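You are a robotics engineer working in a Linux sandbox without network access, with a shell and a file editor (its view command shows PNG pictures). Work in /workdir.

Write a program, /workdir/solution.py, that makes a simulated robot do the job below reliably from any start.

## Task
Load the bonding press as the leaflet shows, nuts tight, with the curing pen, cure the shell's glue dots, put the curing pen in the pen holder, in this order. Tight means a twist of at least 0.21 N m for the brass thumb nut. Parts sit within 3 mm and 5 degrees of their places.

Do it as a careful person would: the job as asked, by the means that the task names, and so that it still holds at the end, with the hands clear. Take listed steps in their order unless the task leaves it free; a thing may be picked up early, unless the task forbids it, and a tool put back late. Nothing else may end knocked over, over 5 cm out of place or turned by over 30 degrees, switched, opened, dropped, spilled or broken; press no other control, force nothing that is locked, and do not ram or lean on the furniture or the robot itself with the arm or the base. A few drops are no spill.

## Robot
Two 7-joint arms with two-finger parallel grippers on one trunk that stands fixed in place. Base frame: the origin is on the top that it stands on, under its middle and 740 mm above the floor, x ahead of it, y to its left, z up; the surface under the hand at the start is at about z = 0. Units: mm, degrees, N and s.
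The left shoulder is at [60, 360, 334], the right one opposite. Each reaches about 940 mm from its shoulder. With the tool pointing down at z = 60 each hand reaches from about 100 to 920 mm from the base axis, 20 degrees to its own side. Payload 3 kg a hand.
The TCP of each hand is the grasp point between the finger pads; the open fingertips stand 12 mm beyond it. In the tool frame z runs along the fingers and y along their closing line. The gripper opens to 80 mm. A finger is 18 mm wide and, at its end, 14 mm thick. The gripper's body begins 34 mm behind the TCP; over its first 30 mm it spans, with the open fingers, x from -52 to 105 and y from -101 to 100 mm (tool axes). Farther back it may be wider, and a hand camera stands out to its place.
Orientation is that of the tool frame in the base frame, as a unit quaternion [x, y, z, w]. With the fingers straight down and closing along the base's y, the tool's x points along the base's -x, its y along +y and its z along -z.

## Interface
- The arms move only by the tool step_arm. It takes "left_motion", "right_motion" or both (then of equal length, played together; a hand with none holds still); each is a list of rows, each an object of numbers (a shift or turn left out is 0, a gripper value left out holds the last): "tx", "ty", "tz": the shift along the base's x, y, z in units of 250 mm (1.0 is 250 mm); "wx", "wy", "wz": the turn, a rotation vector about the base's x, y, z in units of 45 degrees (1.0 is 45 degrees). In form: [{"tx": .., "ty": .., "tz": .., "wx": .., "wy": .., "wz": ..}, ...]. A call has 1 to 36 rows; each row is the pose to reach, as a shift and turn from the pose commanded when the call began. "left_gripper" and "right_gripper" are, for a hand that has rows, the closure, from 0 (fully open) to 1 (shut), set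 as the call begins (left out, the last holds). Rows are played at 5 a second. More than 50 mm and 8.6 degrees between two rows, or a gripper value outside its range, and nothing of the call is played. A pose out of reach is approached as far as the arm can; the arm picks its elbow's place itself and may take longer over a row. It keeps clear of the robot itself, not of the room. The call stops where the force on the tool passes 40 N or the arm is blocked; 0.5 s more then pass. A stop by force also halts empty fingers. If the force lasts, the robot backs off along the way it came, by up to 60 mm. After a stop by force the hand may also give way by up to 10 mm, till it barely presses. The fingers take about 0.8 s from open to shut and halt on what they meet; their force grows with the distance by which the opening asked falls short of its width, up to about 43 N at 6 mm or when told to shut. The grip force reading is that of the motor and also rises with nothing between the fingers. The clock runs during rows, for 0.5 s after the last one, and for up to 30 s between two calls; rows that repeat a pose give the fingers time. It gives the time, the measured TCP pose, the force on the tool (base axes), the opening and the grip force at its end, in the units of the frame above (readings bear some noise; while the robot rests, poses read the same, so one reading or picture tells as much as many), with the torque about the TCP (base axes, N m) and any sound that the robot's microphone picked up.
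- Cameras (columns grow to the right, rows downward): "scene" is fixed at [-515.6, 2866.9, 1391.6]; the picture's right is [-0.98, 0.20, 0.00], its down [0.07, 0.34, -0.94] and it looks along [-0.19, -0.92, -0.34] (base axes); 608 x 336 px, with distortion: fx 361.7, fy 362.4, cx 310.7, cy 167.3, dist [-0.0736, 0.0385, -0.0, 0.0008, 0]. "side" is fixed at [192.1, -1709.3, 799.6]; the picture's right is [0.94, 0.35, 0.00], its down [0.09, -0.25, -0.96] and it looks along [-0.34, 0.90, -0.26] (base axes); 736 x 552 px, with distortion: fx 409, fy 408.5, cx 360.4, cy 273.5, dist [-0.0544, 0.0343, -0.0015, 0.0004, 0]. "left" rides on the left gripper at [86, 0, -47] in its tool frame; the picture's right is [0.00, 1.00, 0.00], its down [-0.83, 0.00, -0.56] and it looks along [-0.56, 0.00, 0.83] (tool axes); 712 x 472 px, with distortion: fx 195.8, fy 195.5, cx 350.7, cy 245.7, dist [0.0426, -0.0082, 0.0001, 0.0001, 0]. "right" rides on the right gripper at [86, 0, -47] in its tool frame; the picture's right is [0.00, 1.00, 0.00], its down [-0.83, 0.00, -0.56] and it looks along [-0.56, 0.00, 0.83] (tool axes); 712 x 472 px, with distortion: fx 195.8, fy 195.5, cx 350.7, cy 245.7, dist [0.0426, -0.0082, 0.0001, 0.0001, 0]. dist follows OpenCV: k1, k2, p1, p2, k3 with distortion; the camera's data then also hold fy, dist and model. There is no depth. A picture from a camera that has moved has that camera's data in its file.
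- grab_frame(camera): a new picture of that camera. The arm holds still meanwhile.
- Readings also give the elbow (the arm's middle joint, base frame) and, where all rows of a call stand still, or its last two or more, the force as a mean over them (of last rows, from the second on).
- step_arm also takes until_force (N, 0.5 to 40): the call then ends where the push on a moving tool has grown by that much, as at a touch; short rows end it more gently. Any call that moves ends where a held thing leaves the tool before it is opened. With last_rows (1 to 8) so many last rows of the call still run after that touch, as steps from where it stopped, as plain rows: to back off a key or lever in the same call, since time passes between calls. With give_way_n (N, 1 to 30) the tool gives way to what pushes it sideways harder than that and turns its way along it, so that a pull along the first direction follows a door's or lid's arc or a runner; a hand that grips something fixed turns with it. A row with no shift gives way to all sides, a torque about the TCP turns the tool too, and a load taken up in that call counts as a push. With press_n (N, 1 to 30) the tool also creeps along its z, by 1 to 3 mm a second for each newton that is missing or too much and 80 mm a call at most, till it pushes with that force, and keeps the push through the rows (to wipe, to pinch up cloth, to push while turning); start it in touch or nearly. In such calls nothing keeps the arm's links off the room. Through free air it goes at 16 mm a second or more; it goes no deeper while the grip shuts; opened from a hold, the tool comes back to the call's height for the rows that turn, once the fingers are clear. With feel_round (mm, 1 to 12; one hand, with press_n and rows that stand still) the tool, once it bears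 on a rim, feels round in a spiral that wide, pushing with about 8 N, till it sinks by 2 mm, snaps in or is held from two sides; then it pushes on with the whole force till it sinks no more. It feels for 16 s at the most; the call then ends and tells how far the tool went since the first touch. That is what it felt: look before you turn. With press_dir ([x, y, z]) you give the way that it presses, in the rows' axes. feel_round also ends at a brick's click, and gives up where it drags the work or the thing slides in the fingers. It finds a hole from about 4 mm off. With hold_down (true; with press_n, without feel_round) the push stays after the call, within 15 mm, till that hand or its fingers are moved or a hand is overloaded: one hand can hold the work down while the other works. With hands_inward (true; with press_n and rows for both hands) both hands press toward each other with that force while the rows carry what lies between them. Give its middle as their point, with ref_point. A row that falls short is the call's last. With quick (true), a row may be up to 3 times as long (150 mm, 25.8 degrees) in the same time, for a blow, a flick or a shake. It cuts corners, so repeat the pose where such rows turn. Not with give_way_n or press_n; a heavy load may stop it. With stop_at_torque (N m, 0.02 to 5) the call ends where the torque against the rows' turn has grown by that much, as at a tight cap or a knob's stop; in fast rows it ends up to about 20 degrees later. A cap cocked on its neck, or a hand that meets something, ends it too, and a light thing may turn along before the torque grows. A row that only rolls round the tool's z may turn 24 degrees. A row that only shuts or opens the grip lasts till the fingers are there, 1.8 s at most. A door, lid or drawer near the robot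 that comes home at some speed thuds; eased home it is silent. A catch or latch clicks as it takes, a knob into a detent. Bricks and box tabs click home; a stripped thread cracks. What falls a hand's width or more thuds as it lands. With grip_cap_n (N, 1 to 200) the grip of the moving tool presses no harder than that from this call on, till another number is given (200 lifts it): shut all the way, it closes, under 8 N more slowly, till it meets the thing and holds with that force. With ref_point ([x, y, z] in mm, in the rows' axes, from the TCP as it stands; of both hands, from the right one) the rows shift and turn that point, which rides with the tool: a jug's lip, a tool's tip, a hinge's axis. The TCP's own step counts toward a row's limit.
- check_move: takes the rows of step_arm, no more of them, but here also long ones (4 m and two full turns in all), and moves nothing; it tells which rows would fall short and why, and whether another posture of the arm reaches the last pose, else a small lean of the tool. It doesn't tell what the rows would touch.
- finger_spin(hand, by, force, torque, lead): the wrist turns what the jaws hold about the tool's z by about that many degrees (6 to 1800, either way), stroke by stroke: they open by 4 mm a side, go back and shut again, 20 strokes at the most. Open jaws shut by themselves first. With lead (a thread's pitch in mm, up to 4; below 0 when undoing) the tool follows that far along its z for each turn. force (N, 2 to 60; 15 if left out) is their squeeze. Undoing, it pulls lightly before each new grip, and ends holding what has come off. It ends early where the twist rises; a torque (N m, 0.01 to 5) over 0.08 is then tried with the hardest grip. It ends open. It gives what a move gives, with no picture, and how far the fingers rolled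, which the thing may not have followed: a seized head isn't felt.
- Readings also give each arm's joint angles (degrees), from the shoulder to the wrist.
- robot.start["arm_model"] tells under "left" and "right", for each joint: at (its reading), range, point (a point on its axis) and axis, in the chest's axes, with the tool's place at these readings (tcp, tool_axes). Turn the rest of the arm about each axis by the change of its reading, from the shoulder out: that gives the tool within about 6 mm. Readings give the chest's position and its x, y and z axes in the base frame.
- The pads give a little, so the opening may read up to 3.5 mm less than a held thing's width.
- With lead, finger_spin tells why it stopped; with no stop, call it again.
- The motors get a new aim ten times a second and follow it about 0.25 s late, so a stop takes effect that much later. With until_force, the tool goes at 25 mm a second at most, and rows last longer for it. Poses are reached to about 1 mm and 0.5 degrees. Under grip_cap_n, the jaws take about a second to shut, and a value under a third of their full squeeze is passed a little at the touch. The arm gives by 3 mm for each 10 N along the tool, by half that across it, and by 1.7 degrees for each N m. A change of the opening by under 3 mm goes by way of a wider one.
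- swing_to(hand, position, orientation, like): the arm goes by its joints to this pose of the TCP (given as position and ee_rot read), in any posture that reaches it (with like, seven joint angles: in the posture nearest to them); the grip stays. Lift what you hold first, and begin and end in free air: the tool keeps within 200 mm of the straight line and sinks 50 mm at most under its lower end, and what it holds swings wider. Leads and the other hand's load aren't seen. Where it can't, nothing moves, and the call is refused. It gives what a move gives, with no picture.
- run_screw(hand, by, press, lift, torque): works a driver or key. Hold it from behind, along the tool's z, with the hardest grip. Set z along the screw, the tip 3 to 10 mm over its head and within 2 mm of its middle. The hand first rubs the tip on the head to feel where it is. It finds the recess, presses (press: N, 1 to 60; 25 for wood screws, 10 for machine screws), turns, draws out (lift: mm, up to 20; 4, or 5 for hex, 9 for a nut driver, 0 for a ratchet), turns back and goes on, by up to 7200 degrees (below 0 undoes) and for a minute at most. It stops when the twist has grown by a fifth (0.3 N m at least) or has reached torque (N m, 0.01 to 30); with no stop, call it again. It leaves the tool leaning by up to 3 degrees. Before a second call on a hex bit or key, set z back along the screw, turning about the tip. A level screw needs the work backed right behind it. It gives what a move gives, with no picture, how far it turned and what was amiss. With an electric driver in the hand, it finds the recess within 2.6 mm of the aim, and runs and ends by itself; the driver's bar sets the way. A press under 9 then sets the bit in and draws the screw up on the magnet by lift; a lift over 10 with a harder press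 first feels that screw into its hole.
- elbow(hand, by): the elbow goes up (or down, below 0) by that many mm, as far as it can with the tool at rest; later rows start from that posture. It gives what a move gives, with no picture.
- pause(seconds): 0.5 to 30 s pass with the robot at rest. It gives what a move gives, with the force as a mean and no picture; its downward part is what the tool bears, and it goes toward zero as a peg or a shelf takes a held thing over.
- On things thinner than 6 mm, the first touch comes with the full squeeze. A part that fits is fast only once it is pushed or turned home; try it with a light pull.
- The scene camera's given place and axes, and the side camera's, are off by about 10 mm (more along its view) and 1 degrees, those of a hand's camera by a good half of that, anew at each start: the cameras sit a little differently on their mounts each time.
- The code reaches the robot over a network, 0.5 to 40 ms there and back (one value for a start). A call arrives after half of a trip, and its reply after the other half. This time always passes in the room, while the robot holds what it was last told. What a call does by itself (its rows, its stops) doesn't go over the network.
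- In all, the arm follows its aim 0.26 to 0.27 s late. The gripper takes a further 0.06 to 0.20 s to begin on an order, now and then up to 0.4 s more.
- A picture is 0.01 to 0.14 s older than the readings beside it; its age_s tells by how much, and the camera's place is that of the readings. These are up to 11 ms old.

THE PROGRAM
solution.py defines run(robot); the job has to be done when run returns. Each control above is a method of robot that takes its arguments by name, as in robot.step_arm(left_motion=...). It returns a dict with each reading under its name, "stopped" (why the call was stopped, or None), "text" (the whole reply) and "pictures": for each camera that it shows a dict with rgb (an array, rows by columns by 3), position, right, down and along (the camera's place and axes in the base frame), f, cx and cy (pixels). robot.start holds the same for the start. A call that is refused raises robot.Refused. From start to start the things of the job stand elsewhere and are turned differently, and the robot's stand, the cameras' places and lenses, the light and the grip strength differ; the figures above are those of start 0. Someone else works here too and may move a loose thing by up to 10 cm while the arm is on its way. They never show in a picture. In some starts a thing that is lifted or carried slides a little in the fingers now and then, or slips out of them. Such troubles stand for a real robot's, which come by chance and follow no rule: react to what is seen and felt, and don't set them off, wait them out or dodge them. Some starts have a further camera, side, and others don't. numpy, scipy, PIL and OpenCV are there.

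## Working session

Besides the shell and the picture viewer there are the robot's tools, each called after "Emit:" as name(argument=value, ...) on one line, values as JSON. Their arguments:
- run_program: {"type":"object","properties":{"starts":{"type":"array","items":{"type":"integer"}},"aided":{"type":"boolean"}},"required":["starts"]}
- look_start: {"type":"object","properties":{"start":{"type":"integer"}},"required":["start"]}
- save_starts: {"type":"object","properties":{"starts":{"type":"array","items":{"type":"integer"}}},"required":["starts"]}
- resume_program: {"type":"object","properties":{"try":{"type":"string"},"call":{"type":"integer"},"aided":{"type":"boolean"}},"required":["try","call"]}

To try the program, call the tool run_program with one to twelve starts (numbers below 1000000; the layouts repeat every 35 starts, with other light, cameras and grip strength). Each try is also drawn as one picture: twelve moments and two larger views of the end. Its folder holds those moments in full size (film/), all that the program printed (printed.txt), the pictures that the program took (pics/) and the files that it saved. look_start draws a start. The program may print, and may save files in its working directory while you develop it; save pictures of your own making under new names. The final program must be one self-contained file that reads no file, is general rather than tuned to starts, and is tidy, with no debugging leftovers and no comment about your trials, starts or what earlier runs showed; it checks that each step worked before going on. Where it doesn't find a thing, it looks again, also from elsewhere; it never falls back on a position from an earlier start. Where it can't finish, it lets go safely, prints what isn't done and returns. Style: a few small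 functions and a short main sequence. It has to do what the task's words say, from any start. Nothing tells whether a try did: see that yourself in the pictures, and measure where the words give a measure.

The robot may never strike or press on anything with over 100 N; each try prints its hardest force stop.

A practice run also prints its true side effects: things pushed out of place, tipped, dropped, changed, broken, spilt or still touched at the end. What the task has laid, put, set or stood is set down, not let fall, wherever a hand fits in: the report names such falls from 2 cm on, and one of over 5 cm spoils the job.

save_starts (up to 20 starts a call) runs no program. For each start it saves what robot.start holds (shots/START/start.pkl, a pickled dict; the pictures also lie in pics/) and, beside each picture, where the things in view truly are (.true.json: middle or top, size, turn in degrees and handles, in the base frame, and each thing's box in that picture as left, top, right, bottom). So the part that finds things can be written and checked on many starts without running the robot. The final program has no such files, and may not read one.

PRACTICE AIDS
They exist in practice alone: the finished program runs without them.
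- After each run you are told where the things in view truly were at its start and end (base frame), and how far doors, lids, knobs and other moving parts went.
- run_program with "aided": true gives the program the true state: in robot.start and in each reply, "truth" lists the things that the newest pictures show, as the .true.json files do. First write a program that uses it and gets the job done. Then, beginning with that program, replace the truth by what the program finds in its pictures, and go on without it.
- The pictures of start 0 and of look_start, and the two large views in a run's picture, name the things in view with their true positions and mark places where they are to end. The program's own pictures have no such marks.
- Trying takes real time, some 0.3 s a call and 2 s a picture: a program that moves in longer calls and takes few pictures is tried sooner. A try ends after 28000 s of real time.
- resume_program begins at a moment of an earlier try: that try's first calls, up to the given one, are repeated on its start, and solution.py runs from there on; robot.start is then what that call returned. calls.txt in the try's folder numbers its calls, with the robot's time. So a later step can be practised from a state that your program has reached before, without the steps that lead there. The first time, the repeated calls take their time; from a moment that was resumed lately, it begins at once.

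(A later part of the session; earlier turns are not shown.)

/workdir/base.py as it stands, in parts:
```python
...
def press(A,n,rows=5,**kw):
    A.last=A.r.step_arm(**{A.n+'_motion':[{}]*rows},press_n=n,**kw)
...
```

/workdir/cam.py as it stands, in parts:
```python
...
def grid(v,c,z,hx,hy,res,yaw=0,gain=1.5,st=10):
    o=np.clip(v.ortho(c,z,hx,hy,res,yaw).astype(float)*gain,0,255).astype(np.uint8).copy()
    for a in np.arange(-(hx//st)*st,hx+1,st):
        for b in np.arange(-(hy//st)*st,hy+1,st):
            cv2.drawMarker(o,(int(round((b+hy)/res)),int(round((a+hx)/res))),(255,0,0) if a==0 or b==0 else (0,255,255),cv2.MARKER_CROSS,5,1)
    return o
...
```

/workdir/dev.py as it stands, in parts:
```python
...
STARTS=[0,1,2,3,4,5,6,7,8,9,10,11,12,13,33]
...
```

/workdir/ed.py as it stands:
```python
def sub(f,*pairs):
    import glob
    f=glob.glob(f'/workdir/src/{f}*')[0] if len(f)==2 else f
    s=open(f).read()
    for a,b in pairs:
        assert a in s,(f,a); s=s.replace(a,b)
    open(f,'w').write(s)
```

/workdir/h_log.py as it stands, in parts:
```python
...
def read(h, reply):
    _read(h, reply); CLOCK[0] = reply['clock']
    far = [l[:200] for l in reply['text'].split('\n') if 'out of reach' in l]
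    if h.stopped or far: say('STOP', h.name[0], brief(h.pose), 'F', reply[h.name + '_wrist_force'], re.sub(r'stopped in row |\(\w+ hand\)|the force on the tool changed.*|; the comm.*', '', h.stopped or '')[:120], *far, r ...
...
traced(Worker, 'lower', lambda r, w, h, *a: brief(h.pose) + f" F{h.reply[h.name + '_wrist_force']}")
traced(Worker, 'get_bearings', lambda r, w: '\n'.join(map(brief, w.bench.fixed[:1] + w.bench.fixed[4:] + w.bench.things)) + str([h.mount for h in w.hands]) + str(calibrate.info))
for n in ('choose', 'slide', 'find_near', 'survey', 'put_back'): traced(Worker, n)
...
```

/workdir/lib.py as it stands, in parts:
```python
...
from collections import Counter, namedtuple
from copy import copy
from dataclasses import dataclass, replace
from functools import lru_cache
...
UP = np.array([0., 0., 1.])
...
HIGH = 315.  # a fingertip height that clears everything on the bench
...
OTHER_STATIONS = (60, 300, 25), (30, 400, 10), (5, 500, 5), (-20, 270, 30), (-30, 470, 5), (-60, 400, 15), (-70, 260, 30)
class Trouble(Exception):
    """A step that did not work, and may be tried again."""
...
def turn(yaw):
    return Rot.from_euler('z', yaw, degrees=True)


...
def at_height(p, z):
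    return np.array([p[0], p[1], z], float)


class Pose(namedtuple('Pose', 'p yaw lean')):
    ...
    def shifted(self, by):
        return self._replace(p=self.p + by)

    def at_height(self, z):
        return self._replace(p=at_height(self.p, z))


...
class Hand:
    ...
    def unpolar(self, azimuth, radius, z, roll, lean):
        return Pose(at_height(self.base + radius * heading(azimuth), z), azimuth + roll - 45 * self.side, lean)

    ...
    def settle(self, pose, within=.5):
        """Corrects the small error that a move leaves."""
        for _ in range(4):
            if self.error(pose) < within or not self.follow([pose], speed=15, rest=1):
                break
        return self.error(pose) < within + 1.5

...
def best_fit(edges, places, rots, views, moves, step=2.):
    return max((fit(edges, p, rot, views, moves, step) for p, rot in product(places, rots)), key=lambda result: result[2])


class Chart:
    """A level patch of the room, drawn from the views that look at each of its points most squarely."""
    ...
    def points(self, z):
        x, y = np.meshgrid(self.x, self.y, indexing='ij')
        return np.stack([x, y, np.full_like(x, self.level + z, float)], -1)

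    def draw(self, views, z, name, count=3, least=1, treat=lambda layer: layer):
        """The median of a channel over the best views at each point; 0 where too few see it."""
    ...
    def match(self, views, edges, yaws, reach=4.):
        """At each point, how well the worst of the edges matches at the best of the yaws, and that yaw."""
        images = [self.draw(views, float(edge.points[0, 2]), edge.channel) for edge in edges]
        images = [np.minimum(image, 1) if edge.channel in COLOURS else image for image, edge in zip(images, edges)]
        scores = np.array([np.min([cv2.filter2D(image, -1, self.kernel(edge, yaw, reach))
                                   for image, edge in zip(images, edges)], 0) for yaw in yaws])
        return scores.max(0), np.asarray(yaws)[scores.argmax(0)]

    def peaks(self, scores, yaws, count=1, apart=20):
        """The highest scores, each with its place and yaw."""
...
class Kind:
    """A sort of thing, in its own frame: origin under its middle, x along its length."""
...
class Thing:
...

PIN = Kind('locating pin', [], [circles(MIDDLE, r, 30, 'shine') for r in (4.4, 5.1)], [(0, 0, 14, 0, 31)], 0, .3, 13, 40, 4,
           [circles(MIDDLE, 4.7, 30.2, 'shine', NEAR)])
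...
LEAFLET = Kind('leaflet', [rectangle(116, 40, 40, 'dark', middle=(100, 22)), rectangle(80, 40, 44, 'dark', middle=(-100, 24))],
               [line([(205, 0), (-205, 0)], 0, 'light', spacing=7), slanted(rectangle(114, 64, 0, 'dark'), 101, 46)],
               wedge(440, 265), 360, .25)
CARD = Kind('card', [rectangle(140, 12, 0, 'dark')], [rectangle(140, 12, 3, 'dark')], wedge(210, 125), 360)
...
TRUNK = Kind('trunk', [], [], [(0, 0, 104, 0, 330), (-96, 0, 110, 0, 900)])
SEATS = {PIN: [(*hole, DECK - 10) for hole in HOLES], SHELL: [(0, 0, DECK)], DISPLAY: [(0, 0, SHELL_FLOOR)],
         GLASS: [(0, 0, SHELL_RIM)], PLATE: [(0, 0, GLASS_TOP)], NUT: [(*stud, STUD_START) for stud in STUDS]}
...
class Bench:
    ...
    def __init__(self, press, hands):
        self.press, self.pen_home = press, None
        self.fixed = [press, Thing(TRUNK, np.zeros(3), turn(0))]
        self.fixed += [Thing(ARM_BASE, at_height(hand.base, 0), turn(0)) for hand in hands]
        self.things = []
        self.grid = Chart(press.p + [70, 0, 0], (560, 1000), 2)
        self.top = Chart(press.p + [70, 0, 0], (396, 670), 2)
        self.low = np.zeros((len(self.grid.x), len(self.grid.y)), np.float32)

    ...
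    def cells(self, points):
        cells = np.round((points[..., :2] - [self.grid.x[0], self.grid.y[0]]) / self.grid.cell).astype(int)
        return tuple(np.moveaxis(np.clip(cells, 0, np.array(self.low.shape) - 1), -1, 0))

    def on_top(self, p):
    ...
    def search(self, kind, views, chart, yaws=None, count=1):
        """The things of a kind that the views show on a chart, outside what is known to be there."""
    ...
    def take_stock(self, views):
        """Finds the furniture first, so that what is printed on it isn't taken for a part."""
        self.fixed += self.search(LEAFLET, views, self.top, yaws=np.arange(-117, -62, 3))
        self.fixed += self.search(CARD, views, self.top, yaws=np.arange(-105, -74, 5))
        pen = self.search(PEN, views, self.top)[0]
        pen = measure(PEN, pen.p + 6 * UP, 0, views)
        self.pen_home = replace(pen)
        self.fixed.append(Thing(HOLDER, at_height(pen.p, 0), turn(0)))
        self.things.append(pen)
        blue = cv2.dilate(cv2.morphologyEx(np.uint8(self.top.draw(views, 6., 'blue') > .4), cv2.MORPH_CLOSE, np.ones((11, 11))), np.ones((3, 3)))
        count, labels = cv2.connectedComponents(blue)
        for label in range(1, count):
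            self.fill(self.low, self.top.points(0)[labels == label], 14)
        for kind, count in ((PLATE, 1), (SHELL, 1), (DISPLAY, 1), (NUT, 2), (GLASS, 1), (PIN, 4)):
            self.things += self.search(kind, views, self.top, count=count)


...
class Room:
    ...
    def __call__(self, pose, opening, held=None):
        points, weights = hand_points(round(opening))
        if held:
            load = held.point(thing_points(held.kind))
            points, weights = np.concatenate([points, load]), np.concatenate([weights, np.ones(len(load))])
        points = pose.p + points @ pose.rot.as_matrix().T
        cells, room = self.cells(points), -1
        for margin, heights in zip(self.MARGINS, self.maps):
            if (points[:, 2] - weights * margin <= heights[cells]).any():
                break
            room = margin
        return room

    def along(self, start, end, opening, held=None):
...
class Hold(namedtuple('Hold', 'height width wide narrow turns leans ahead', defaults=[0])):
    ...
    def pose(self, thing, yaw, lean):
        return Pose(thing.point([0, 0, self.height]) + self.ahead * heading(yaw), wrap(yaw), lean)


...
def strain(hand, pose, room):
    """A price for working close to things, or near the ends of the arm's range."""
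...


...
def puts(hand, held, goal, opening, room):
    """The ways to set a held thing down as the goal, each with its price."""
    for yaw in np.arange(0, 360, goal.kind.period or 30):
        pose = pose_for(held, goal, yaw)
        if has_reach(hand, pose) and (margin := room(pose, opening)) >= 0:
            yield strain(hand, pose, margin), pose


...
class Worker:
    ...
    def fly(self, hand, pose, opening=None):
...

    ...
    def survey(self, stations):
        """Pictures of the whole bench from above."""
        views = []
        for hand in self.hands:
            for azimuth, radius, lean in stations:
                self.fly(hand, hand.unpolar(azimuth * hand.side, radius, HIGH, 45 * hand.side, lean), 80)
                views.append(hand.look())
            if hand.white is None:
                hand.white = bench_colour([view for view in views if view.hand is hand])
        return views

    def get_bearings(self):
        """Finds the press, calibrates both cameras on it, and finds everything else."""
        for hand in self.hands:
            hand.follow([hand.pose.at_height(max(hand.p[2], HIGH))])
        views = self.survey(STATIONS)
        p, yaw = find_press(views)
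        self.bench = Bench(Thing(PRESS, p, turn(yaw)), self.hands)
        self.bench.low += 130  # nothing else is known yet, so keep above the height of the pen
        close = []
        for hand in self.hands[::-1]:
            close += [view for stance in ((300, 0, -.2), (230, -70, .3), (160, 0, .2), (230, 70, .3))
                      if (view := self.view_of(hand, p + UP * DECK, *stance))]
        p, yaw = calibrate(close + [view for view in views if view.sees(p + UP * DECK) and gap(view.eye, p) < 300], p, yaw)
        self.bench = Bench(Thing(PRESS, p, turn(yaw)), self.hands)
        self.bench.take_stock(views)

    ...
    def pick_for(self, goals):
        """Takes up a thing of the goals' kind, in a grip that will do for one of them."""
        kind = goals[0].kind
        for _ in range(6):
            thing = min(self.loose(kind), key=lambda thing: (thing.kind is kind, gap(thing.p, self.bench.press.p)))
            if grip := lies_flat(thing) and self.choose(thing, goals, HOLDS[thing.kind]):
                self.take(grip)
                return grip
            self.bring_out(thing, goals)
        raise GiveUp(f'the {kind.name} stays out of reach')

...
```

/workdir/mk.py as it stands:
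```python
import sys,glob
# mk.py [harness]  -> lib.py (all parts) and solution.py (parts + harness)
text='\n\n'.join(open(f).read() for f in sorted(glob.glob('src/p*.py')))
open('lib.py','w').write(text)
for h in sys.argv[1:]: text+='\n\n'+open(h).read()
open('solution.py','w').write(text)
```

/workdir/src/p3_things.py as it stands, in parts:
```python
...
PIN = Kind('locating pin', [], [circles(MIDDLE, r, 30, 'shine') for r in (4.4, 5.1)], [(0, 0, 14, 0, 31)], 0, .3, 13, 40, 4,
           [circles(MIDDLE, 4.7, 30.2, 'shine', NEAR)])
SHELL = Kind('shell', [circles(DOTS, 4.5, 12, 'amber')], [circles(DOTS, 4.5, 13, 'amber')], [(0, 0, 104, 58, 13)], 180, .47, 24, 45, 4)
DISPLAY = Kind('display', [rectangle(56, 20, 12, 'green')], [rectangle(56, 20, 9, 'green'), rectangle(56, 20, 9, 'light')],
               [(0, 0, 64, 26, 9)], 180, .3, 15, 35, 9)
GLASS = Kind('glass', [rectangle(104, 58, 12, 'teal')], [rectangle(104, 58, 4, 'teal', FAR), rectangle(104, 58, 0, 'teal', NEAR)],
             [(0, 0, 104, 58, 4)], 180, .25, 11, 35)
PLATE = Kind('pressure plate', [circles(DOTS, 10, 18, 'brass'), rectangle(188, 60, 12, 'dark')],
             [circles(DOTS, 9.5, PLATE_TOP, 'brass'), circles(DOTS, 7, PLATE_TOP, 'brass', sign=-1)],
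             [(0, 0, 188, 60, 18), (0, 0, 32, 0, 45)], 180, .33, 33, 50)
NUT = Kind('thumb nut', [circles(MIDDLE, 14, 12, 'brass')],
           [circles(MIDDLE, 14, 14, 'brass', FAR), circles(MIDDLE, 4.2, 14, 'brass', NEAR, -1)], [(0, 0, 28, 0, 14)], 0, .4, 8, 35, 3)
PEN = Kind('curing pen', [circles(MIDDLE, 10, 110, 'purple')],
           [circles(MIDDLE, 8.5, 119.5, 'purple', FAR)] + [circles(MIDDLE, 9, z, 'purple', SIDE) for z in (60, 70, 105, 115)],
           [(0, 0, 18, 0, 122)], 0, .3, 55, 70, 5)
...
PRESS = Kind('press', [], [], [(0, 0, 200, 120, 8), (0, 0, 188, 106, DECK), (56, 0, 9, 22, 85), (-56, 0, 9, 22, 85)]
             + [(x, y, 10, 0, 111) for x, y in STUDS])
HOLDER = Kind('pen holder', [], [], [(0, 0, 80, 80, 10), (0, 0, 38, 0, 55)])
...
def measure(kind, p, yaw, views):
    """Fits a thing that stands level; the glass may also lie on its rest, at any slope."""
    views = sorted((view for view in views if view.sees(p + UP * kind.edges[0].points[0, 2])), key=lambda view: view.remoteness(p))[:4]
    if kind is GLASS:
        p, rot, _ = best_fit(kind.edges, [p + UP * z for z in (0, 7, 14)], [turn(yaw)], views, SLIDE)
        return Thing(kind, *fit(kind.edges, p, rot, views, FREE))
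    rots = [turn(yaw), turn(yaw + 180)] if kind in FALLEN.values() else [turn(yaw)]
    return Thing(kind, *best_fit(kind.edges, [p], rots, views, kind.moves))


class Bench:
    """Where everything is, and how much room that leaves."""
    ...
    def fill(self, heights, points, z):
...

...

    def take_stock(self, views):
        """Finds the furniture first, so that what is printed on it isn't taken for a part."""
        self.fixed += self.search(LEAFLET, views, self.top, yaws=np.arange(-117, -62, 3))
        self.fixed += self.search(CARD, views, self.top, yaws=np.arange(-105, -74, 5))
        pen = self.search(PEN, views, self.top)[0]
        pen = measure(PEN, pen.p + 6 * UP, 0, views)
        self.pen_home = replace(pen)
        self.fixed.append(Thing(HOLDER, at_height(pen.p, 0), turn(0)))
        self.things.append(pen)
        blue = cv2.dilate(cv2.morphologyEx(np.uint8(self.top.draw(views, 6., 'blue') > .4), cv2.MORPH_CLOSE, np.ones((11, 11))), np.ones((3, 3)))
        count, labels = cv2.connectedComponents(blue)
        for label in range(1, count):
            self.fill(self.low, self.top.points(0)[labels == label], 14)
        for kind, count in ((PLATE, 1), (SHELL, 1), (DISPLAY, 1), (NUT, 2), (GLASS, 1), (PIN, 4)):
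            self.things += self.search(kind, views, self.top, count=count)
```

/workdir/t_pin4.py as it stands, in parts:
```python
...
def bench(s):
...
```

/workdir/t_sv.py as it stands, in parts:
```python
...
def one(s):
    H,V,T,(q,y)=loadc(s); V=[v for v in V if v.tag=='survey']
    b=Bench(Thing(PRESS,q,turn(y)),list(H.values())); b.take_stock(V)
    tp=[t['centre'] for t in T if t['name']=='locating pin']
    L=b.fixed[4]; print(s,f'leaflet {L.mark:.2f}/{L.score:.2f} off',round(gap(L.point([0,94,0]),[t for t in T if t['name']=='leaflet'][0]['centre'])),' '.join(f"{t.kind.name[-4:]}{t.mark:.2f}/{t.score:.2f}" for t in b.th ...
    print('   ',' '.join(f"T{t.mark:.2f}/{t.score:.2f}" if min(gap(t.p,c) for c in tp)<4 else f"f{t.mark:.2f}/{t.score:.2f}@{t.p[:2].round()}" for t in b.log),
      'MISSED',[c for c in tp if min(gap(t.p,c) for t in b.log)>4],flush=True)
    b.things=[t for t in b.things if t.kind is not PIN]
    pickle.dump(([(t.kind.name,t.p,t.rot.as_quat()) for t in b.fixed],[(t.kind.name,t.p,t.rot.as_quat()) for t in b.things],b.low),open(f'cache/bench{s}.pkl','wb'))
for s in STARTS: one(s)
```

```bash
cd /workdir; cat t_sv.out; ./lg 025 load_part | head -150
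```

```text
0 leaflet 1.08/0.74 off 314  pen0.00/0.77 late0.60/0.45 hell0.56/0.65 play0.73/0.41  nut0.71/0.77  nut0.78/0.69 lass0.62/0.48
    T0.89/0.92 T0.89/0.90 T0.89/0.81 f0.81/0.85@[547. -88.] f0.52/0.86@[552. -36.] T0.61/0.42 MISSED []
1 leaflet 0.40/0.61 off 2  pen0.00/0.77 late0.56/0.43 hell0.83/0.86 play0.70/0.53  nut0.80/0.82  nut0.66/0.81 lass0.56/0.47
    T0.89/0.96 T0.89/0.90 T0.83/0.88 T0.80/0.72 f0.22/0.30@[48. 27.] MISSED []
2 leaflet 0.31/0.57 off 1  pen0.00/0.78 late0.59/0.41 hell0.65/0.60 play0.69/0.49  nut0.82/0.85  nut0.76/0.78 lass0.54/0.45
    T0.89/0.92 T0.88/0.88 T0.89/0.84 T0.36/0.30 MISSED []
3 leaflet 0.34/0.58 off 1  pen0.00/0.75 late0.69/0.46 hell0.75/0.82 play0.71/0.56  nut0.75/0.71  nut0.68/0.71 lass0.51/0.39
    T0.89/0.93 T0.89/0.84 T0.89/0.83 T0.35/0.43 f0.25/0.27@[ 115. -412.] f0.23/0.26@[48. 26.] MISSED []
4 leaflet 0.64/0.54 off 2  pen0.00/0.80 late0.47/0.49 hell0.77/0.80 play0.78/0.69  nut0.77/0.82  nut0.79/0.73 lass0.59/0.57
    T0.89/0.98 T0.89/0.97 T0.89/0.93 T0.89/0.88 f0.37/0.19@[177. -76.] MISSED []
5 leaflet 0.49/0.59 off 1  pen0.00/0.73 late0.66/0.39 hell0.77/0.79 play0.68/0.61  nut0.80/0.78  nut0.72/0.68 lass0.66/0.57
    T0.89/0.96 T0.89/0.95 T0.89/0.88 T0.89/0.88 f0.26/0.42@[49. 23.] MISSED []
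6 leaflet 0.42/0.56 off 2  pen0.00/0.76 late0.58/0.47 hell0.80/0.74 play0.73/0.55  nut0.80/0.76  nut0.76/0.67 lass0.51/0.47
    T0.89/0.94 T0.89/0.90 T0.89/0.86 T0.84/0.74 MISSED []
7 leaflet 0.32/0.56 off 1  pen0.00/0.76 late0.55/0.52 hell0.80/0.73 play0.65/0.49  nut0.80/0.76  nut0.72/0.78 lass0.54/0.49
    T0.89/0.96 T0.89/0.93 T0.89/0.88 T0.87/0.86 MISSED []
8 leaflet 0.52/0.58 off 2  pen0.00/0.78 late0.65/0.47 hell0.55/0.66 play0.77/0.70  nut0.76/0.80  nut0.70/0.77 lass0.60/0.55
    T0.89/0.98 T0.89/0.96 T0.89/0.76 T0.67/0.51 MISSED []
9 leaflet 0.47/0.61 off 1  pen0.00/0.75 late0.53/0.43 hell0.57/0.62 play0.71/0.60  nut0.75/0.75  nut0.79/0.68 lass0.59/0.52
    T0.89/0.97 T0.89/0.94 T0.89/0.87 T0.67/0.59 MISSED []
10 leaflet 0.47/0.51 off 1  pen0.00/0.73 late0.52/0.41 hell0.67/0.70 play0.72/0.52  nut0.77/0.74  nut0.67/0.74 lass0.44/0.39
    T0.89/0.96 T0.89/0.90 T0.89/0.88 T0.89/0.83 MISSED []
11 leaflet 0.47/0.57 off 1  pen0.00/0.81 late0.48/0.55 hell0.73/0.74 play0.72/0.57  nut0.77/0.78  nut0.79/0.74 lass0.56/0.49
    T0.89/0.97 T0.89/0.91 T0.81/0.79 T0.58/0.65 MISSED []
13 leaflet 0.30/0.48 off 1  pen0.00/0.73 late0.53/0.44 hell0.58/0.54 play0.62/0.41  nut0.74/0.66  nut0.75/0.59 lass0.50/0.37
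    T0.89/0.93 T0.79/0.75 T0.70/0.69 T0.40/0.31 MISSED []
33 leaflet 0.53/0.51 off 2  pen0.00/0.71 late0.53/0.37 hell0.74/0.66 play0.67/0.57  nut0.78/0.65  nut0.77/0.50 lass0.58/0.54
    T0.89/0.93 T0.89/0.79 T0.89/0.78 T0.89/0.69 MISSED []
   87 load_part locating pin
   87  choose <pin [446.7 -94.6   0. ] s0.92 m0.89> [<pin [238.2 -13.8  54. ]> <pin [311.2 -13.7  54. ]> <pin [311.2 -85.7  54. ]> <pin [238.2 -85.8  54. ]>] [  ]
   87   -> [l w30 (446.7,-94.6,24.0 y-135 l10)->(238.2,-13.8,78.0 y-120 l10)] 
  123    ->  <pin [447.6 -94.    0. ] s0.92 m0.89>TRUE[448.0, -94.0, 16.0] y165.0 t0 z[0.0, 31.0]
  137   ->  width 13.4
  137  aim left <pin [238.2 -13.8  54. ]>
  137   -> 240 
  140  lower left <pin [238.2 -13.8  54. ]>
  140    ->  #23 w13.4 held [-3.8  0.  23.3] centre [236.  -13.2 108.6] TRUE[236.0, -14.0, 109.0] y-180.0 t0 z[93.0, 124.0]
  146   STOP l (238.0,-14.7,85.8 y-120 l10) F [-0.1, 0.4, 0.6] 4 :  
  146    ->  #24 w13.4 held [-3.8  0.  23.3] centre [238.1 -14.5  77.7] TRUE[238.0, -15.0, 78.0] y-180.0 t0 z[62.0, 93.0]
  153   STOP l (238.1,-13.3,77.7 y-119 l9) F [1.7, -0.8, 0.2] 5 : it sank and bears again, or is held from two sides 
  153   -> True (238.1,-13.3,77.7 y-119 l9) F[1.7, -0.8, 0.2]
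  157  is_seated <pin [238.2 -13.8  54. ]> #25
  157   -> True [[-0.1  0.2  0. ] 0.00 0.90]TRUE[238.0, -14.0, 70.0] y-179.0 t0 z[54.0, 85.0]
  157 load_part locating pin
  157  choose <pin [456.6 -27.9   0. ] s0.89 m0.89> [<pin [311.2 -13.7  54. ]> <pin [311.2 -85.7  54. ]> <pin [238.2 -85.8  54. ]>] [  ]
  157   -> [l w30 (456.6,-27.9,24.0 y-15 l10)->(311.2,-13.7,78.0 y-60 l10)] 
  165    ->  <pin [456.2 -27.9   0. ] s0.89 m0.89>TRUE[458.0, -27.0, 16.0] y-25.0 t0 z[0.0, 31.0]
  176   ->  width 13.3
  176  aim left <pin [311.2 -13.7  54. ]>
  176   -> 300 
  178  lower left <pin [311.2 -13.7  54. ]>
  178    ->  #27 w13.3 held [-4.5  0.  23.7] centre [311.6 -14.3 111. ] TRUE[312.0, -15.0, 111.0] y-70.0 t0 z[95.0, 126.0]
  185   STOP l (311.6,-13.0,86.4 y-60 l10) F [-0.5, -0.3, -0.1] 4 :  
  185    ->  #28 w13.3 held [-4.5  0.  23.7] centre [311.7 -13.2  77.8] TRUE[312.0, -14.0, 78.0] y-70.0 t0 z[63.0, 94.0]
  192   STOP l (310.1,-13.2,78.1 y-60 l10) F [1.2, 2.0, 0.0] 5 : it sank and bears again, or is held from two sides 
  192   -> True (310.1,-13.2,78.1 y-60 l10) F[1.2, 2.0, 0.0]
  196  is_seated <pin [311.2 -13.7  54. ]> #29
  196   -> True [[-0.9 -0.8  0. ] 0.00 0.99]TRUE[311.0, -14.0, 70.0] y-70.0 t0 z[54.0, 85.0]
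  196 load_part locating pin
  196  choose <pin [129.1 209.9   0. ] s0.36 m0.45> [<pin [311.2 -85.7  54. ]> <pin [238.2 -85.8  54. ]>] [  ]
  205  choose <pin [129.1 209.9   0. ] s0.36 m0.45> [<pin [ 380.  -204.9    0. ]> <pin [410.   -4.9   0. ]> <pin [410.  -74.9   0. ]> <pin [ 280.  -224.9    0. ]>] [  ]
  205   -> [l w21 (130.6,204.1,24.0 y-75 l40)->(377.0,-210.1,24.0 y-120 l40)] 
  228    ->  <pin [129.1 211.1   0. ] s0.36 m0.45>TRUE[130.0, 212.0, 16.0] y-15.0 t0 z[0.0, 31.0]
  239   ->  width 13.1
  239  aim left <pin [ 380.  -204.9    0. ]>
  239   -> 240 
  243  lower left <pin [ 380.  -204.9    0. ]>
  243    ->  #31 w13.1 held [-12.8  -0.   25. ] centre [ 382.5 -206.4   51.8] TRUE[383.0, -206.0, 53.0] y-63.0 t1 z[37.0, 68.0]
  250   STOP l (376.2,-211.0,26.6 y-120 l40) F [-0.2, -0.2, 0.0] 6 :  
  250   -> True (376.2,-211.0,26.6 y-120 l40) F[-0.2, -0.2, 0.0]
  253  choose <pin [ 380.  -204.9    0. ]> [<pin [311.2 -85.7  54. ]> <pin [238.2 -85.8  54. ]>] [  ]
  253   -> [l w30 (380.0,-204.9,24.0 y-105 l10)->(238.2,-85.8,78.0 y-180 l10)] 
  258    ->  <pin [ 378.9 -204.     0. ]>TRUE[379.0, -205.0, 16.0] y-63.0 t0 z[0.0, 31.0]
  272   ->  width 13.3
  272  aim left <pin [238.2 -85.8  54. ]>
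  272   -> 180 
  276  lower left <pin [238.2 -85.8  54. ]>
  276    ->  #33 w13.3 held [-3.8  0.  24. ] centre [237.6 -87.4 108.9] TRUE[237.0, -88.0, 109.0] y-138.0 t0 z[93.0, 125.0]
  282   STOP l (238.1,-86.3,86.0 y-180 l10) F [-0.2, 0.6, 0.0] 4 :  
  282    ->  #34 w13.3 held [-3.8  0.  24. ] centre [238.6 -86.2  77.2] TRUE[238.0, -86.0, 77.0] y-138.0 t0 z[62.0, 93.0]
  289   STOP l (235.8,-85.6,78.7 y-180 l11) F [-3.4, -0.6, 1.5] 5 : it sank and bears again, or is held from two sides 
  289   -> True (235.8,-85.6,78.7 y-180 l11) F[-3.4, -0.6, 1.5]
  292  is_seated <pin [238.2 -85.8  54. ]> #35
  292   -> True [[1.1 0.6 0. ] 0.00 0.99]TRUE[239.0, -86.0, 70.0] y-138.0 t0 z[54.0, 85.0]
  292 load_part locating pin
  292  choose <pin [346.5 422.7   0. ] s0.80 m0.89> [<pin [311.2 -85.7  54. ]>] [  ]
  292   -> [l w30 (346.5,422.7,24.0 y-30 l10)->(311.2,-85.7,78.0 y0 l10)] 
  299    ->  <pin [345.6 422.2   0. ] s0.80 m0.89>TRUE[346.0, 423.0, 16.0] y-41.0 t0 z[0.0, 31.0]
  313   ->  width 13.2
  313  aim left <pin [311.2 -85.7  54. ]>
  313   -> 0 
  318  lower left <pin [311.2 -85.7  54. ]>
  318    ->  #37 w13.2 held [-4.5  0.  23.4] centre [310.5 -86.1 108.2] TRUE[311.0, -86.0, 108.0] y-11.0 t1 z[93.0, 124.0]
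  325   STOP l (311.3,-86.2,77.9 y0 l10) F [-0.5, 0.4, -0.3] 8 :  
  325   -> True (311.3,-86.2,77.9 y0 l10) F[-0.5, 0.4, -0.3]
  329  is_seated <pin [311.2 -85.7  54. ]> #38
  329   -> True [[-0.1 -0.8  0. ] 0.00 1.00]TRUE[312.0, -86.0, 70.0] y-11.0 t0 z[54.0, 85.0]
  329 load_part shell
  329  choose <shell [419.1 109.5   0. ] y16.0 s0.59 m0.63> [<shell [274.7 -49.8  64. ] y90.0>] [ ]
  329   -> [l w76 (419.1,109.5,16.0 y16 l10)->(274.7,-49.8,80.0 y-90 l10)] 
  332    ->  <shell [419.2 109.1   0. ] y15.9 s0.59 m0.63>TRUE[419.0, 109.0, 7.0] y-164.0 t0 z[0.0, 13.0]
  346   ->  width 57.3
  346  aim left <shell [274.7 -49.8  64. ] y90.0>
  346   -> -89.95 
  351  lower left <shell [274.7 -49.8  64. ] y90.0>
  351    ->  #40 w57.3 held [-3.7  0.  19.9] centre [276.4 -49.6 109.2] TRUE[276.0, -49.0, 110.0] y90.0 t0 z[103.0, 117.0]
  359   STOP l (275.1,-50.7,83.8 y-90 l10) F [0.2, -0.5, 0.6] 12 :  
  359   -> True (275.1,-50.7,83.8 y-90 l10) F[0.2, -0.5, 0.6]
  362  is_seated <shell [274.7 -49.8  64. ] y90.0> #41
  362   -> True [[ 0.1 -0.4  0. ] 0.00 0.69]TRUE[275.0, -50.0, 71.0] y90.0 t0 z[64.0, 77.0]
  362 load_part display
  362  choose <display [371.7 306.5   0. ] y90.2 s0.46 m0.67> [<display [274.7 -49.8  67. ] y90.0>] [ ]
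  362  choose <display [371.7 306.5   0. ] y90.2 s0.46 m0.67> [] [   ]
  362  slide <display [371.7 306.5   0. ] y90.2 s0.46 m0.67> [37.6 13.7  0. ]
  369    ->  <display [371.2 306.2   0. ] y90.2 s0.46 m0.67>TRUE[372.0, 306.0, 5.0] y90.0 t0 z[0.0, 9.0]
  374   STOP l (372.0,307.0,21.5 y-50 l0) F [0.1, -0.8, -0.2] 11 :  
  379   find_near display [397.5 315.8   0. ]
  390     -> [<display [408.  319.1   0. ] y90.0 s0.48 m0.80>] 
  390   -> True 
  390  choose <display [408.  319.1   0. ] y90.0 s0.48 m0.80> [<display [274.7 -49.8  67. ] y90.0>] [ ]
  390  choose <display [408.  319.1   0. ] y90.0 s0.48 m0.80> [] [   ]
  390  slide <display [408.  319.1   0. ] y90.0 s0.48 m0.80> [40.  0.  0.]
  397    ->  <display [407.6 318.8   0. ] y89.8 s0.48 m0.80>TRUE[408.0, 319.0, 5.0] y90.0 t0 z[0.0, 9.0]
  401   STOP l (407.5,317.1,21.6 y-50 l-0) F [-0.5, 0.2, 0.4] 10 :  
  406   find_near display [435.6 318.8   0. ]
  417     -> [<display [446.5 318.7   0. ] y90.0 s0.46 m0.80>] 
  417   -> True 
  417  choose <display [446.5 318.7   0. ] y90.0 s0.46 m0.80> [<display [274.7 -49.8  67. ] y90.0>] [ ]
  417  choose <display [446.5 318.7   0. ] y90.0 s0.46 m0.80> [] [   ]
  417  slide <display [446.5 318.7   0. ] y90.0 s0.46 m0.80> [40.  0.  0.]
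  423    ->  <display [445.8 319.1   0. ] y89.8 s0.46 m0.80>TRUE[447.0, 319.0, 5.0] y90.0 t0 z[0.0, 9.0]
  428   STOP l (446.6,319.1,21.5 y-50 l0) F [0.0, 0.0, 0.5] 11 :  
  433   find_near display [473.8 319.1   0. ]
  445     -> [<display [485.3 317.8   0. ] y89.8 s0.47 m0.82>] 
  445   -> True 
  445  choose <display [485.3 317.8   0. ] y89.8 s0.47 m0.82> [<display [274.7 -49.8  67. ] y90.0>] [ ]
  445  choose <display [485.3 317.8   0. ] y89.8 s0.47 m0.82> [] [   ]
  445  slide <display [485.3 317.8   0. ] y89.8 s0.47 m0.82> [40.  0.  0.]
  451    ->  <display [484.6 318.2   0. ] y90.2 s0.47 m0.82>TRUE[485.0, 318.0, 5.0] y90.0 t0 z[0.0, 9.0]
  457   STOP l (486.6,317.6,21.4 y-51 l0) F [-0.2, 1.1, -0.3] 11 :  
  462   find_near display [512.6 318.2   0. ]
  475     -> [<display [523.9 317.4   0. ] y90.0 s0.46 m0.81>] 
  475   -> True 
  475  choose <display [523.9 317.4   0. ] y90.0 s0.46 m0.81> [<display [274.7 -49.8  67. ] y90.0>] [ ]
  475  choose <display [523.9 317.4   0. ] y90.0 s0.46 m0.81> [] [   ]
  475  slide <display [523.9 317.4   0. ] y90.0 s0.46 m0.81> [40.  0.  0.]
  482    ->  <display [523.5 317.6   0. ] y89.8 s0.46 m0.81>TRUE[524.0, 317.0, 5.0] y90.0 t0 z[0.0, 9.0]
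  487   STOP l (525.5,318.0,21.5 y-50 l-0) F [-0.7, -0.7, 1.0] 11 :  
  492   find_near display [551.5 317.6   0. ]
  505     -> [<display [563.3 316.9   0. ] y90.0 s0.48 m0.83>] 
  505   -> True 
  505  choose <display [563.3 316.9   0. ] y90.0 s0.48 m0.83> [<display [274.7 -49.8  67. ] y90.0>] [ ]
  505  choose <display [563.3 316.9   0. ] y90.0 s0.48 m0.83> [] [   ]
  505  slide <display [563.3 316.9   0. ] y90.0 s0.48 m0.83> [40.  0.  0.]
  514    ->  <display [562.8 316.8   0. ] y90.0 s0.48 m0.83>TRUE[563.0, 317.0, 5.0] y90.0 t0 z[0.0, 9.0]
  518   STOP l (563.8,316.1,21.5 y-50 l-0) F [-0.3, 0.4, 1.4] 11 :  
  522   find_near display [590.8 316.8   0. ]
  527    STOP l (663.5,345.4,252.6 y6 l20) F [-0.3, 0.7, 0.5] 15 : the arm was blocked (hand on something outside) 
  527    !! find_near the left hand could not get to [696. 356. 191.]
  527   !! slide the left hand could not get to [696. 356. 191.]
  527  !! load_part the left hand could not get to [696. 356. 191.]
  527 load_part display
  527  survey [[60 300 25] [30 400 10] [5 500 5] [-20 270 30] [-30 470 5] [-60 400 15]]
  571   -> [#63 #64 #65 #66 #67 #68] 
  571   -> [<display [601.3 317.4   0. ] y90.0 s0.44 m0.65>] 
  571  choose <display [601.3 317.4   0. ] y90.0 s0.44 m0.65> [<display [274.7 -49.8  67. ] y90.0>] [ ]
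  571  choose <display [601.3 317.4   0. ] y90.0 s0.44 m0.65> [] [   ]
  571  slide <display [601.3 317.4   0. ] y90.0 s0.44 m0.65> [40.  0.  0.]
  588    ->  <display [602.  316.7   0. ] y89.8 s0.44 m0.65>TRUE[602.0, 317.0, 5.0] y90.0 t0 z[0.0, 9.0]
  594   STOP l (601.5,316.7,21.5 y-50 l0) F [-0.1, -0.5, 1.1] 10 :  
  599   find_near display [630.  316.7   0. ]
  604    STOP l (682.9,338.8,253.3 y-7 l15) F [0.0, -0.3, -0.1] 13 : the arm was blocked (hand on something outside) 
  604    !! find_near the left hand could not get to [735. 356. 191.]
  604   !! slide the left hand could not get to [735. 356. 191.]
  604  !! load_part the left hand could not get to [735. 356. 191.]
  604 load_part display
  604  survey [[60 300 25] [30 400 10] [5 500 5] [-20 270 30] [-30 470 5] [-60 400 15]]
  648   -> [#78 #79 #80 #81 #82 #83] 
```

View /workdir/runs/025_start2/film.png

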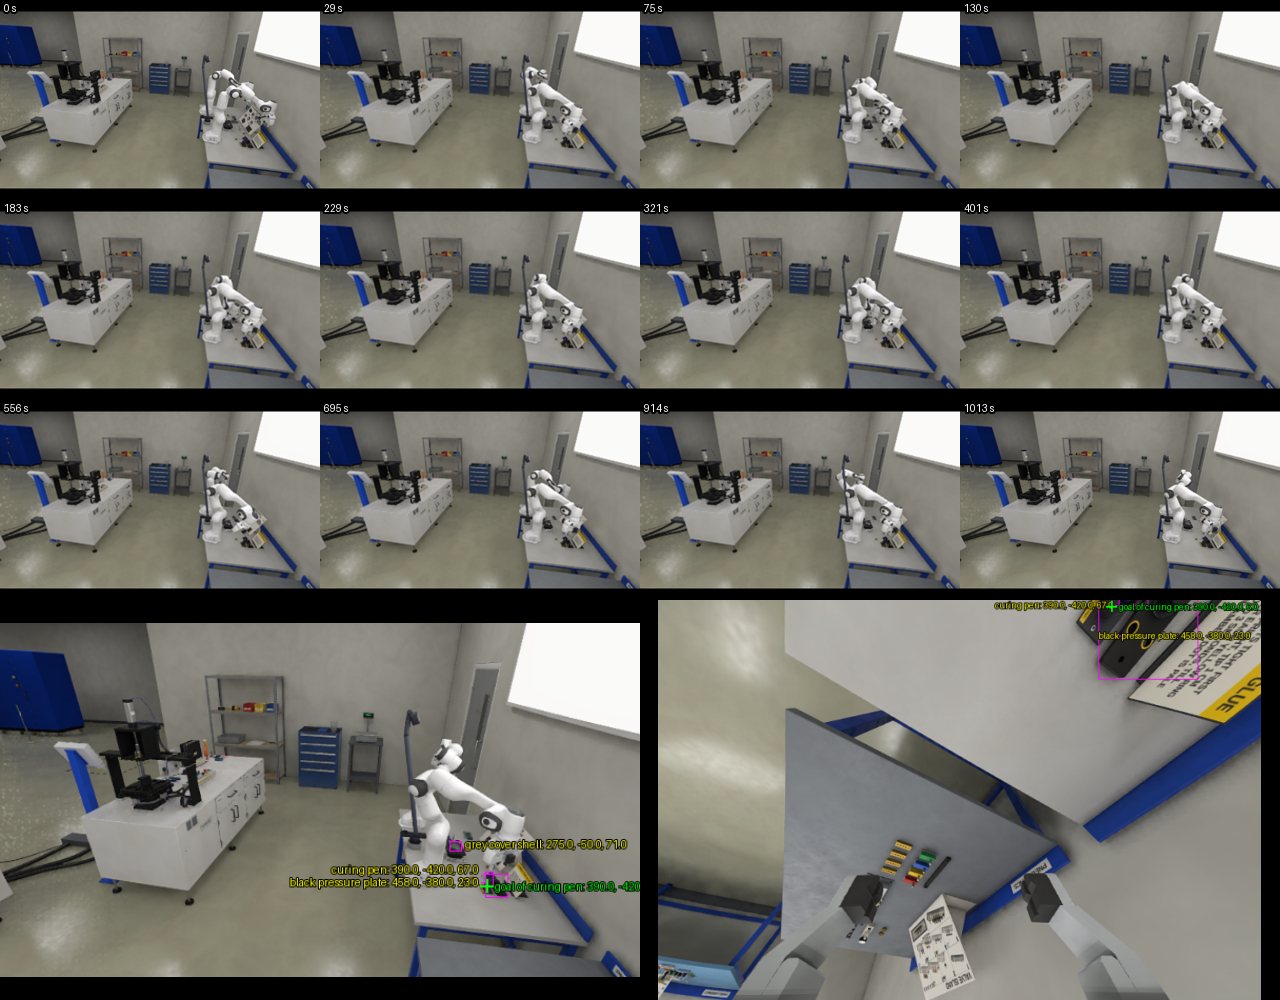

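```bash
cd /workdir && ./lg 025 | grep STOP | tail -8; head -50 runs/025*/prof.txt | cut -c1-150 | tail -44
```

```text
  824   STOP l (685.9,327.1,33.1 y-50 l0) F [0.1, -0.1, 1.0] 7 :  
  834    STOP l (687.4,393.3,192.3 y8 l14) F [-0.2, 0.2, 0.3] 14 : the arm was blocked (hand on something outside) 
  900   STOP l (663.9,344.9,21.7 y-50 l0) F [-1.1, 0.4, 0.7] 10 :  
  905   STOP l (681.7,373.9,21.7 y-50 l-0) F [0.5, -0.1, 0.1] 2 : the force on the tool passed its limit at 40 N (the readings are from after the stop) 
  909    STOP l (698.1,411.7,189.6 y-1 l11) F [-0.8, -0.6, -0.4] 14 : the arm was blocked (hand on something outside) 
  978   STOP l (679.7,370.2,21.5 y-50 l-0) F [-0.4, 0.1, 0.5] 10 :  
  987    STOP l (692.2,450.5,190.4 y6 l13) F [0.0, -0.3, -0.2] 14 : the arm was blocked (hand on something outside) 
 1007   STOP l (195.8,63.7,315.7 y-65 l23) F [0.0, 0.6, 0.0]  left hand out of reach, approached as far as the arm can: row 4 (row 4: the arm would meet the robot's body; short by 26.0 mm an
        1    0.000    0.000  886.221  886.221 solution.py:1338(run)
        7    0.001    0.000  883.708  126.244 solution.py:1328(retry)
   147/14    0.010    0.000  883.706   63.122 solution.py:1377(g)
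       13    0.000    0.000  782.427   60.187 solution.py:1245(load_part)
     4166  737.866    0.177  737.866    0.177 {built-in method select.select}
       13    0.000    0.000  695.576   53.506 solution.py:1214(pick_for)
      366    0.016    0.000  461.649    1.261 solution.py:137(step)
      335    0.102    0.000  407.409    1.216 solution.py:142(follow)
       13    0.002    0.000  308.675   23.744 solution.py:1205(bring_out)
        8    0.003    0.000  282.066   35.258 solution.py:980(survey)
      159    0.003    0.000  263.265    1.656 solution.py:950(fly)
       19    0.000    0.000  259.291   13.647 solution.py:1022(loose)
  872/842    0.005    0.000  243.607    0.289 {built-in method builtins.any}
       17    0.000    0.000  243.069   14.298 solution.py:1211(<genexpr>)
       12    0.008    0.001  243.056   20.255 solution.py:1177(slide)
      159    0.024    0.000  197.241    1.241 solution.py:1387(look)
       95    0.011    0.000  128.208    1.350 solution.py:926(allows)
       31    0.026    0.001  109.296    3.526 solution.py:1051(choose)
        1    0.001    0.001  101.265  101.265 solution.py:991(get_bearings)
       30    0.008    0.000   96.634    3.221 solution.py:959(view_of)
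        6    0.003    0.000   90.591   15.099 solution.py:1166(set_down)
        6    0.000    0.000   78.497   13.083 solution.py:1156(carry)
       12    0.001    0.000   68.024    5.669 solution.py:1016(find_near)
       12    0.001    0.000   65.043    5.420 solution.py:973(views_of)
        6    0.001    0.000   63.329   10.555 solution.py:1089(take)
        6    0.000    0.000   61.340   10.223 solution.py:1141(lower)
       17    0.000    0.000   60.201    3.541 solution.py:940(park)
      254    0.001    0.000   57.689    0.227 solution.py:935(clear_way)
    35166   25.006    0.001   45.485    0.001 solution.py:744(__call__)
       30    0.001    0.000   45.444    1.515 solution.py:167(settle)
       20    0.098    0.005   43.483    2.174 solution.py:667(search)
129920/42626    0.306    0.000   38.386    0.001 {built-in method builtins.min}
       12    0.510    0.042   30.218    2.518 solution.py:879(touches)
      132    0.062    0.000   29.754    0.225 solution.py:416(match)
        6    0.000    0.000   29.153    4.859 solution.py:1081(close_in)
      227    0.072    0.000   27.502    0.121 solution.py:849(grips)
        1    0.003    0.003   25.469   25.469 solution.py:691(take_stock)
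     3439    0.063    0.000   21.792    0.006 solution.py:757(along)
    20447    0.225    0.000   21.225    0.001 solution.py:759(<genexpr>)
      249    0.439    0.002   20.282    0.081 solution.py:384(draw)
       11    0.000    0.000   19.234    1.749 solution.py:1007(find)
```

```bash
cd /workdir && python - <<'E'
from ed import sub
sub('p1',("from copy import copy\n","from contextlib import suppress\nfrom copy import copy\n"))
sub('p3',("""SEATS = {""","""WALL = Kind('wall', [], [], [(470, 0, 100, 1900, 45), (560, 0, 140, 1900, 900)])  # from the press
SEATS = {"""),
("self.fixed = [press, Thing(TRUNK, np.zeros(3), turn(0))]","self.fixed = [press, Thing(TRUNK, np.zeros(3), turn(0)), Thing(WALL, press.p, turn(0))]"),
("self.top = Chart(press.p + [70, 0, 0], (396, 670), 2)","self.top = Chart(press.p + [46, 0, 0], (372, 670), 2)"),
("""        self.fixed += self.search(LEAFLET, views, self.top, yaws=np.arange(-117, -62, 3))
        self.fixed += self.search(CARD, views, self.top, yaws=np.arange(-105, -74, 5))
""","""        back = Chart(self.press.p + [290, 0, 0], (130, 670), 2)
        self.fixed += self.search(LEAFLET, views, back, yaws=np.arange(-117, -62, 3))
        self.fixed += self.search(CARD, views, back, yaws=np.arange(-105, -74, 5))
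"""),
("[(0, 0, 14, 0, 31)], 0, .3, 13, 40, 4,","[(0, 0, 14, 0, 31)], 0, .25, 13, 40, 4,"))
sub('p4',("""        cells, room = self.cells(points), -1
        for margin, heights in zip(self.MARGINS, self.maps):
            if (points[:, 2] - weights * margin <= heights[cells]).any():
                break
            room = margin
        return room
""","""        cells, z = self.cells(points), points[:, 2]
        for margin, heights in zip(self.MARGINS[::-1], self.maps[::-1]):
            close = z - weights * margin <= heights[cells]
            if not close.any():
                return margin
            cells, z, weights = (cells[0][close], cells[1][close]), z[close], weights[close]
        return -1
"""),
("(margin := room(pose, opening)) >= 0:\n            yield strain(hand, pose, margin), pose","(margin := room(pose.shifted(goal.kind.play * UP), opening)) >= 0:\n            yield strain(hand, pose, margin), pose"))
sub('p3',("""        cells = np.round((points[..., :2] - [self.grid.x[0], self.grid.y[0]]) / self.grid.cell).astype(int)
        return tuple(np.moveaxis(np.clip(cells, 0, np.array(self.low.shape) - 1), -1, 0))
""","""        return tuple(((points[..., k] - axis[0]) / self.grid.cell + .5).clip(0, len(axis) - 1).astype(int)
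                     for k, axis in enumerate((self.grid.x, self.grid.y)))
"""))
sub('p5',("""                self.fly(hand, hand.unpolar(azimuth * hand.side, radius, HIGH, 45 * hand.side, lean), 80)
""","""                with suppress(Trouble):  # a picture from short of the station does as well
                    self.fly(hand, hand.unpolar(azimuth * hand.side, radius, HIGH, 45 * hand.side, lean), 80)
"""),("        for _ in range(6):\n            thing = min","        for _ in range(4):\n            thing = min"))
sub('h_log.py',("w.bench.fixed[4:]","w.bench.fixed[5:]"))
sub('t_sv.py',("b.fixed[4]","b.fixed[5]"),("for s in STARTS","for s in map(int,sys.argv[1:]) if sys.argv[1:] else STARTS"))
E
python mk.py h_log.py; python -u t_sv.py 0 13; grep -n "" runs/025*/calls.txt | sed -n '200,260p' | cut -c1-100 | awk 'NR%3==0'
```

```text
0 leaflet 1.08/0.74 off 314  pen0.00/0.77 late0.60/0.45 hell0.56/0.65 play0.73/0.41  nut0.71/0.77  nut0.78/0.69 lass0.62/0.48
    T0.89/0.92 T0.89/0.90 T0.89/0.81 f0.81/0.85@[547. -88.] f0.52/0.86@[552. -36.] T0.61/0.42 MISSED []
13 leaflet 0.30/0.48 off 1  pen0.00/0.73 late0.53/0.44 hell0.58/0.54 play0.62/0.41  nut0.74/0.66  nut0.75/0.59 lass0.50/0.37
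    T0.89/0.93 T0.79/0.75 T0.70/0.69 T0.40/0.31 MISSED []
202:202 277.8 s step_arm
205:205 280.7 s step_arm
208:208 288.9 s step_arm
211:211 292.2 s step_arm
214:214 294.0 s check_move
217:217 300.8 s step_arm
220:220 303.6 s step_arm
223:223 306.9 s step_arm
226:226 309.8 s step_arm
229:229 318.1 s step_arm
232:232 320.4 s step_arm
235:235 323.2 s step_arm
238:238 327.6 s step_arm
241:241 329.2 s check_move
244:244 331.9 s grab_frame
247:247 335.3 s step_arm
250:250 338.6 s step_arm
253:253 341.4 s step_arm
256:256 346.1 s step_arm
259:259 351.9 s step_arm
```

```bash
cd /workdir && python - <<'E'
from t_pin4 import *
b,V,T=bench(0); print([(t.kind.name,t.p,t.yaw) for t in b.fixed[4:]],[(t['centre'],t['yaw']) for t in T if t['name']=='leaflet'])
V=[v for v in V if v.tag=='survey']
b.fixed=b.fixed[:5]; b.things=[]; b.low*=0
back = Chart(b.press.p + [290, 0, 0], (130, 670), 2)
for e in LEAFLET.marks+LEAFLET.edges[:1]:
    sc,yw=back.match(V,[e],np.arange(-117,-62,3)); print(back.peaks(sc,yw,3,50))
sc,yw=back.match(V,LEAFLET.marks,np.arange(-117,-62,3)); print(back.peaks(sc,yw,3))
E
```

```text
[('arm base', array([  60., -360.,    0.]), np.float64(0.0)), ('card', array([ 535.67, -285.16,    0.  ]), np.float64(-89.89785274312618)), ('pen holder', array([ 389.67, -320.03,    0.  ]), np.float64(0.0))] [([637.0, 29.0, 133.0], -96.0)]
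[(0.6690824627876282, array([556.67,  35.97,   0.  ]), -96.0), (0.5480996966362, array([616.67, 255.97,   0.  ]), -114.0), (0.46604475378990173, array([ 490.67, -188.03,    0.  ]), -90.0)]
[(0.7215615510940552, array([520.67,  61.97,   0.  ]), -117.0), (0.6045928597450256, array([ 524.67, -178.03,    0.  ]), -99.0), (0.48448577523231506, array([ 486.67, -406.03,    0.  ]), -90.0)]
[(0.5473629236221313, array([ 542.67, -354.03,    0.  ]), -90.0), (0.5254984498023987, array([ 542.67, -404.03,    0.  ]), -90.0), (0.4999062120914459, array([ 542.67, -304.03,    0.  ]), -90.0)]
[(0.4100326597690582, array([552.67,  39.97,   0.  ]), -93.0), (0.2776544690132141, array([ 520.67, -184.03,    0.  ]), -90.0), (0.2721065580844879, array([562.67,  71.97,   0.  ]), -96.0)]
```

```bash
cd /workdir && python - <<'E'
from ed import sub
s=open('src/p3_things.py').read()
a=s.index("    def take_stock(")
s=s[:a]+'''    def take_stock(self, views):
        """Finds the furniture first, so that what is printed on it isn't taken for a part. Tells whether all is there."""
        back = Chart(self.press.p + [290, 0, 0], (130, 670), 2)
        for kind in LEAFLET, CARD:
            self.fixed += self.search(kind, views, back, yaws=np.arange(-117, -62, 3))
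        for pen in self.search(PEN, views, self.top):
            self.pen_home = measure(PEN, pen.p + 6 * UP, 0, views)
            self.things.append(replace(self.pen_home))
            self.fixed.append(Thing(HOLDER, at_height(self.pen_home.p, 0), turn(0)))
        blue = cv2.morphologyEx(np.uint8(self.top.draw(views, 6., 'blue') > .4), cv2.MORPH_CLOSE, np.ones((11, 11)))
        count, labels = cv2.connectedComponents(cv2.dilate(blue, np.ones((3, 3))))
        for label in range(1, count):  # the pins' rack and the glass's rest
            self.fill(self.low, self.top.points(0)[labels == label], 14)
        for kind in PLATE, SHELL, DISPLAY, NUT, GLASS, PIN:
            self.things += self.search(kind, views, self.top, count=len(SEATS[kind]))
        found = Counter(thing.kind for thing in self.fixed + self.things)
        return all(found[kind] == len(SEATS[kind]) for kind in SEATS) and all(found[kind] for kind in (LEAFLET, CARD, PEN))
'''
open('src/p3_things.py','w').write(s)
sub('p3',("return Thing(kind, *best_fit(kind.edges, [p], rots, views, kind.moves))","return Thing(kind, *best_fit(kind.edges, [p], rots, views, kind.moves, max(2, kind.solids[0][2] / 70)))"))
sub('p5',("""        self.bench = Bench(Thing(PRESS, p, turn(yaw)), self.hands)
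        self.bench.take_stock(views)
""","""        self.bench = Bench(Thing(PRESS, p, turn(yaw)), self.hands)
        if not self.bench.take_stock(views):
            views += self.survey(OTHER_STATIONS)
            self.bench = Bench(self.bench.press, self.hands)
            self.bench.take_stock(views)
        if not self.bench.pen_home:
            raise Trouble('the curing pen is not in sight')
"""))
sub('t_sv.py',("L=b.fixed[5];","L=[t for t in b.fixed if t.kind is LEAFLET][0]; print([t.p.round() for t in b.fixed if t.kind is CARD],end=' ');"))
E
python mk.py h_log.py; python -u t_sv.py 0 13 3
```

```text
[array([ 536., -285.,    0.])] 0 leaflet 0.41/0.54 off 1  pen0.00/0.77 late0.60/0.45 hell0.56/0.65 play0.73/0.41  nut0.71/0.77  nut0.78/0.69 lass0.62/0.48
    T0.89/0.92 T0.89/0.90 T0.89/0.81 T0.61/0.42 f0.34/0.33@[ 120. -409.] MISSED []
[array([ 536., -384.,    0.])] 13 leaflet 0.39/0.48 off 1  pen0.00/0.73 late0.53/0.43 hell0.58/0.54 play0.62/0.41  nut0.74/0.66  nut0.75/0.59 lass0.50/0.37
    T0.89/0.93 T0.79/0.75 T0.70/0.69 T0.40/0.31 MISSED []
[array([ 536., -385.,    0.])] 3 leaflet 0.43/0.57 off 1  pen0.00/0.75 late0.69/0.46 hell0.75/0.82 play0.71/0.56  nut0.75/0.71  nut0.68/0.71 lass0.51/0.39
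    T0.89/0.93 T0.89/0.84 T0.89/0.83 T0.35/0.43 f0.25/0.27@[ 115. -412.] f0.23/0.26@[48. 26.] MISSED []
```

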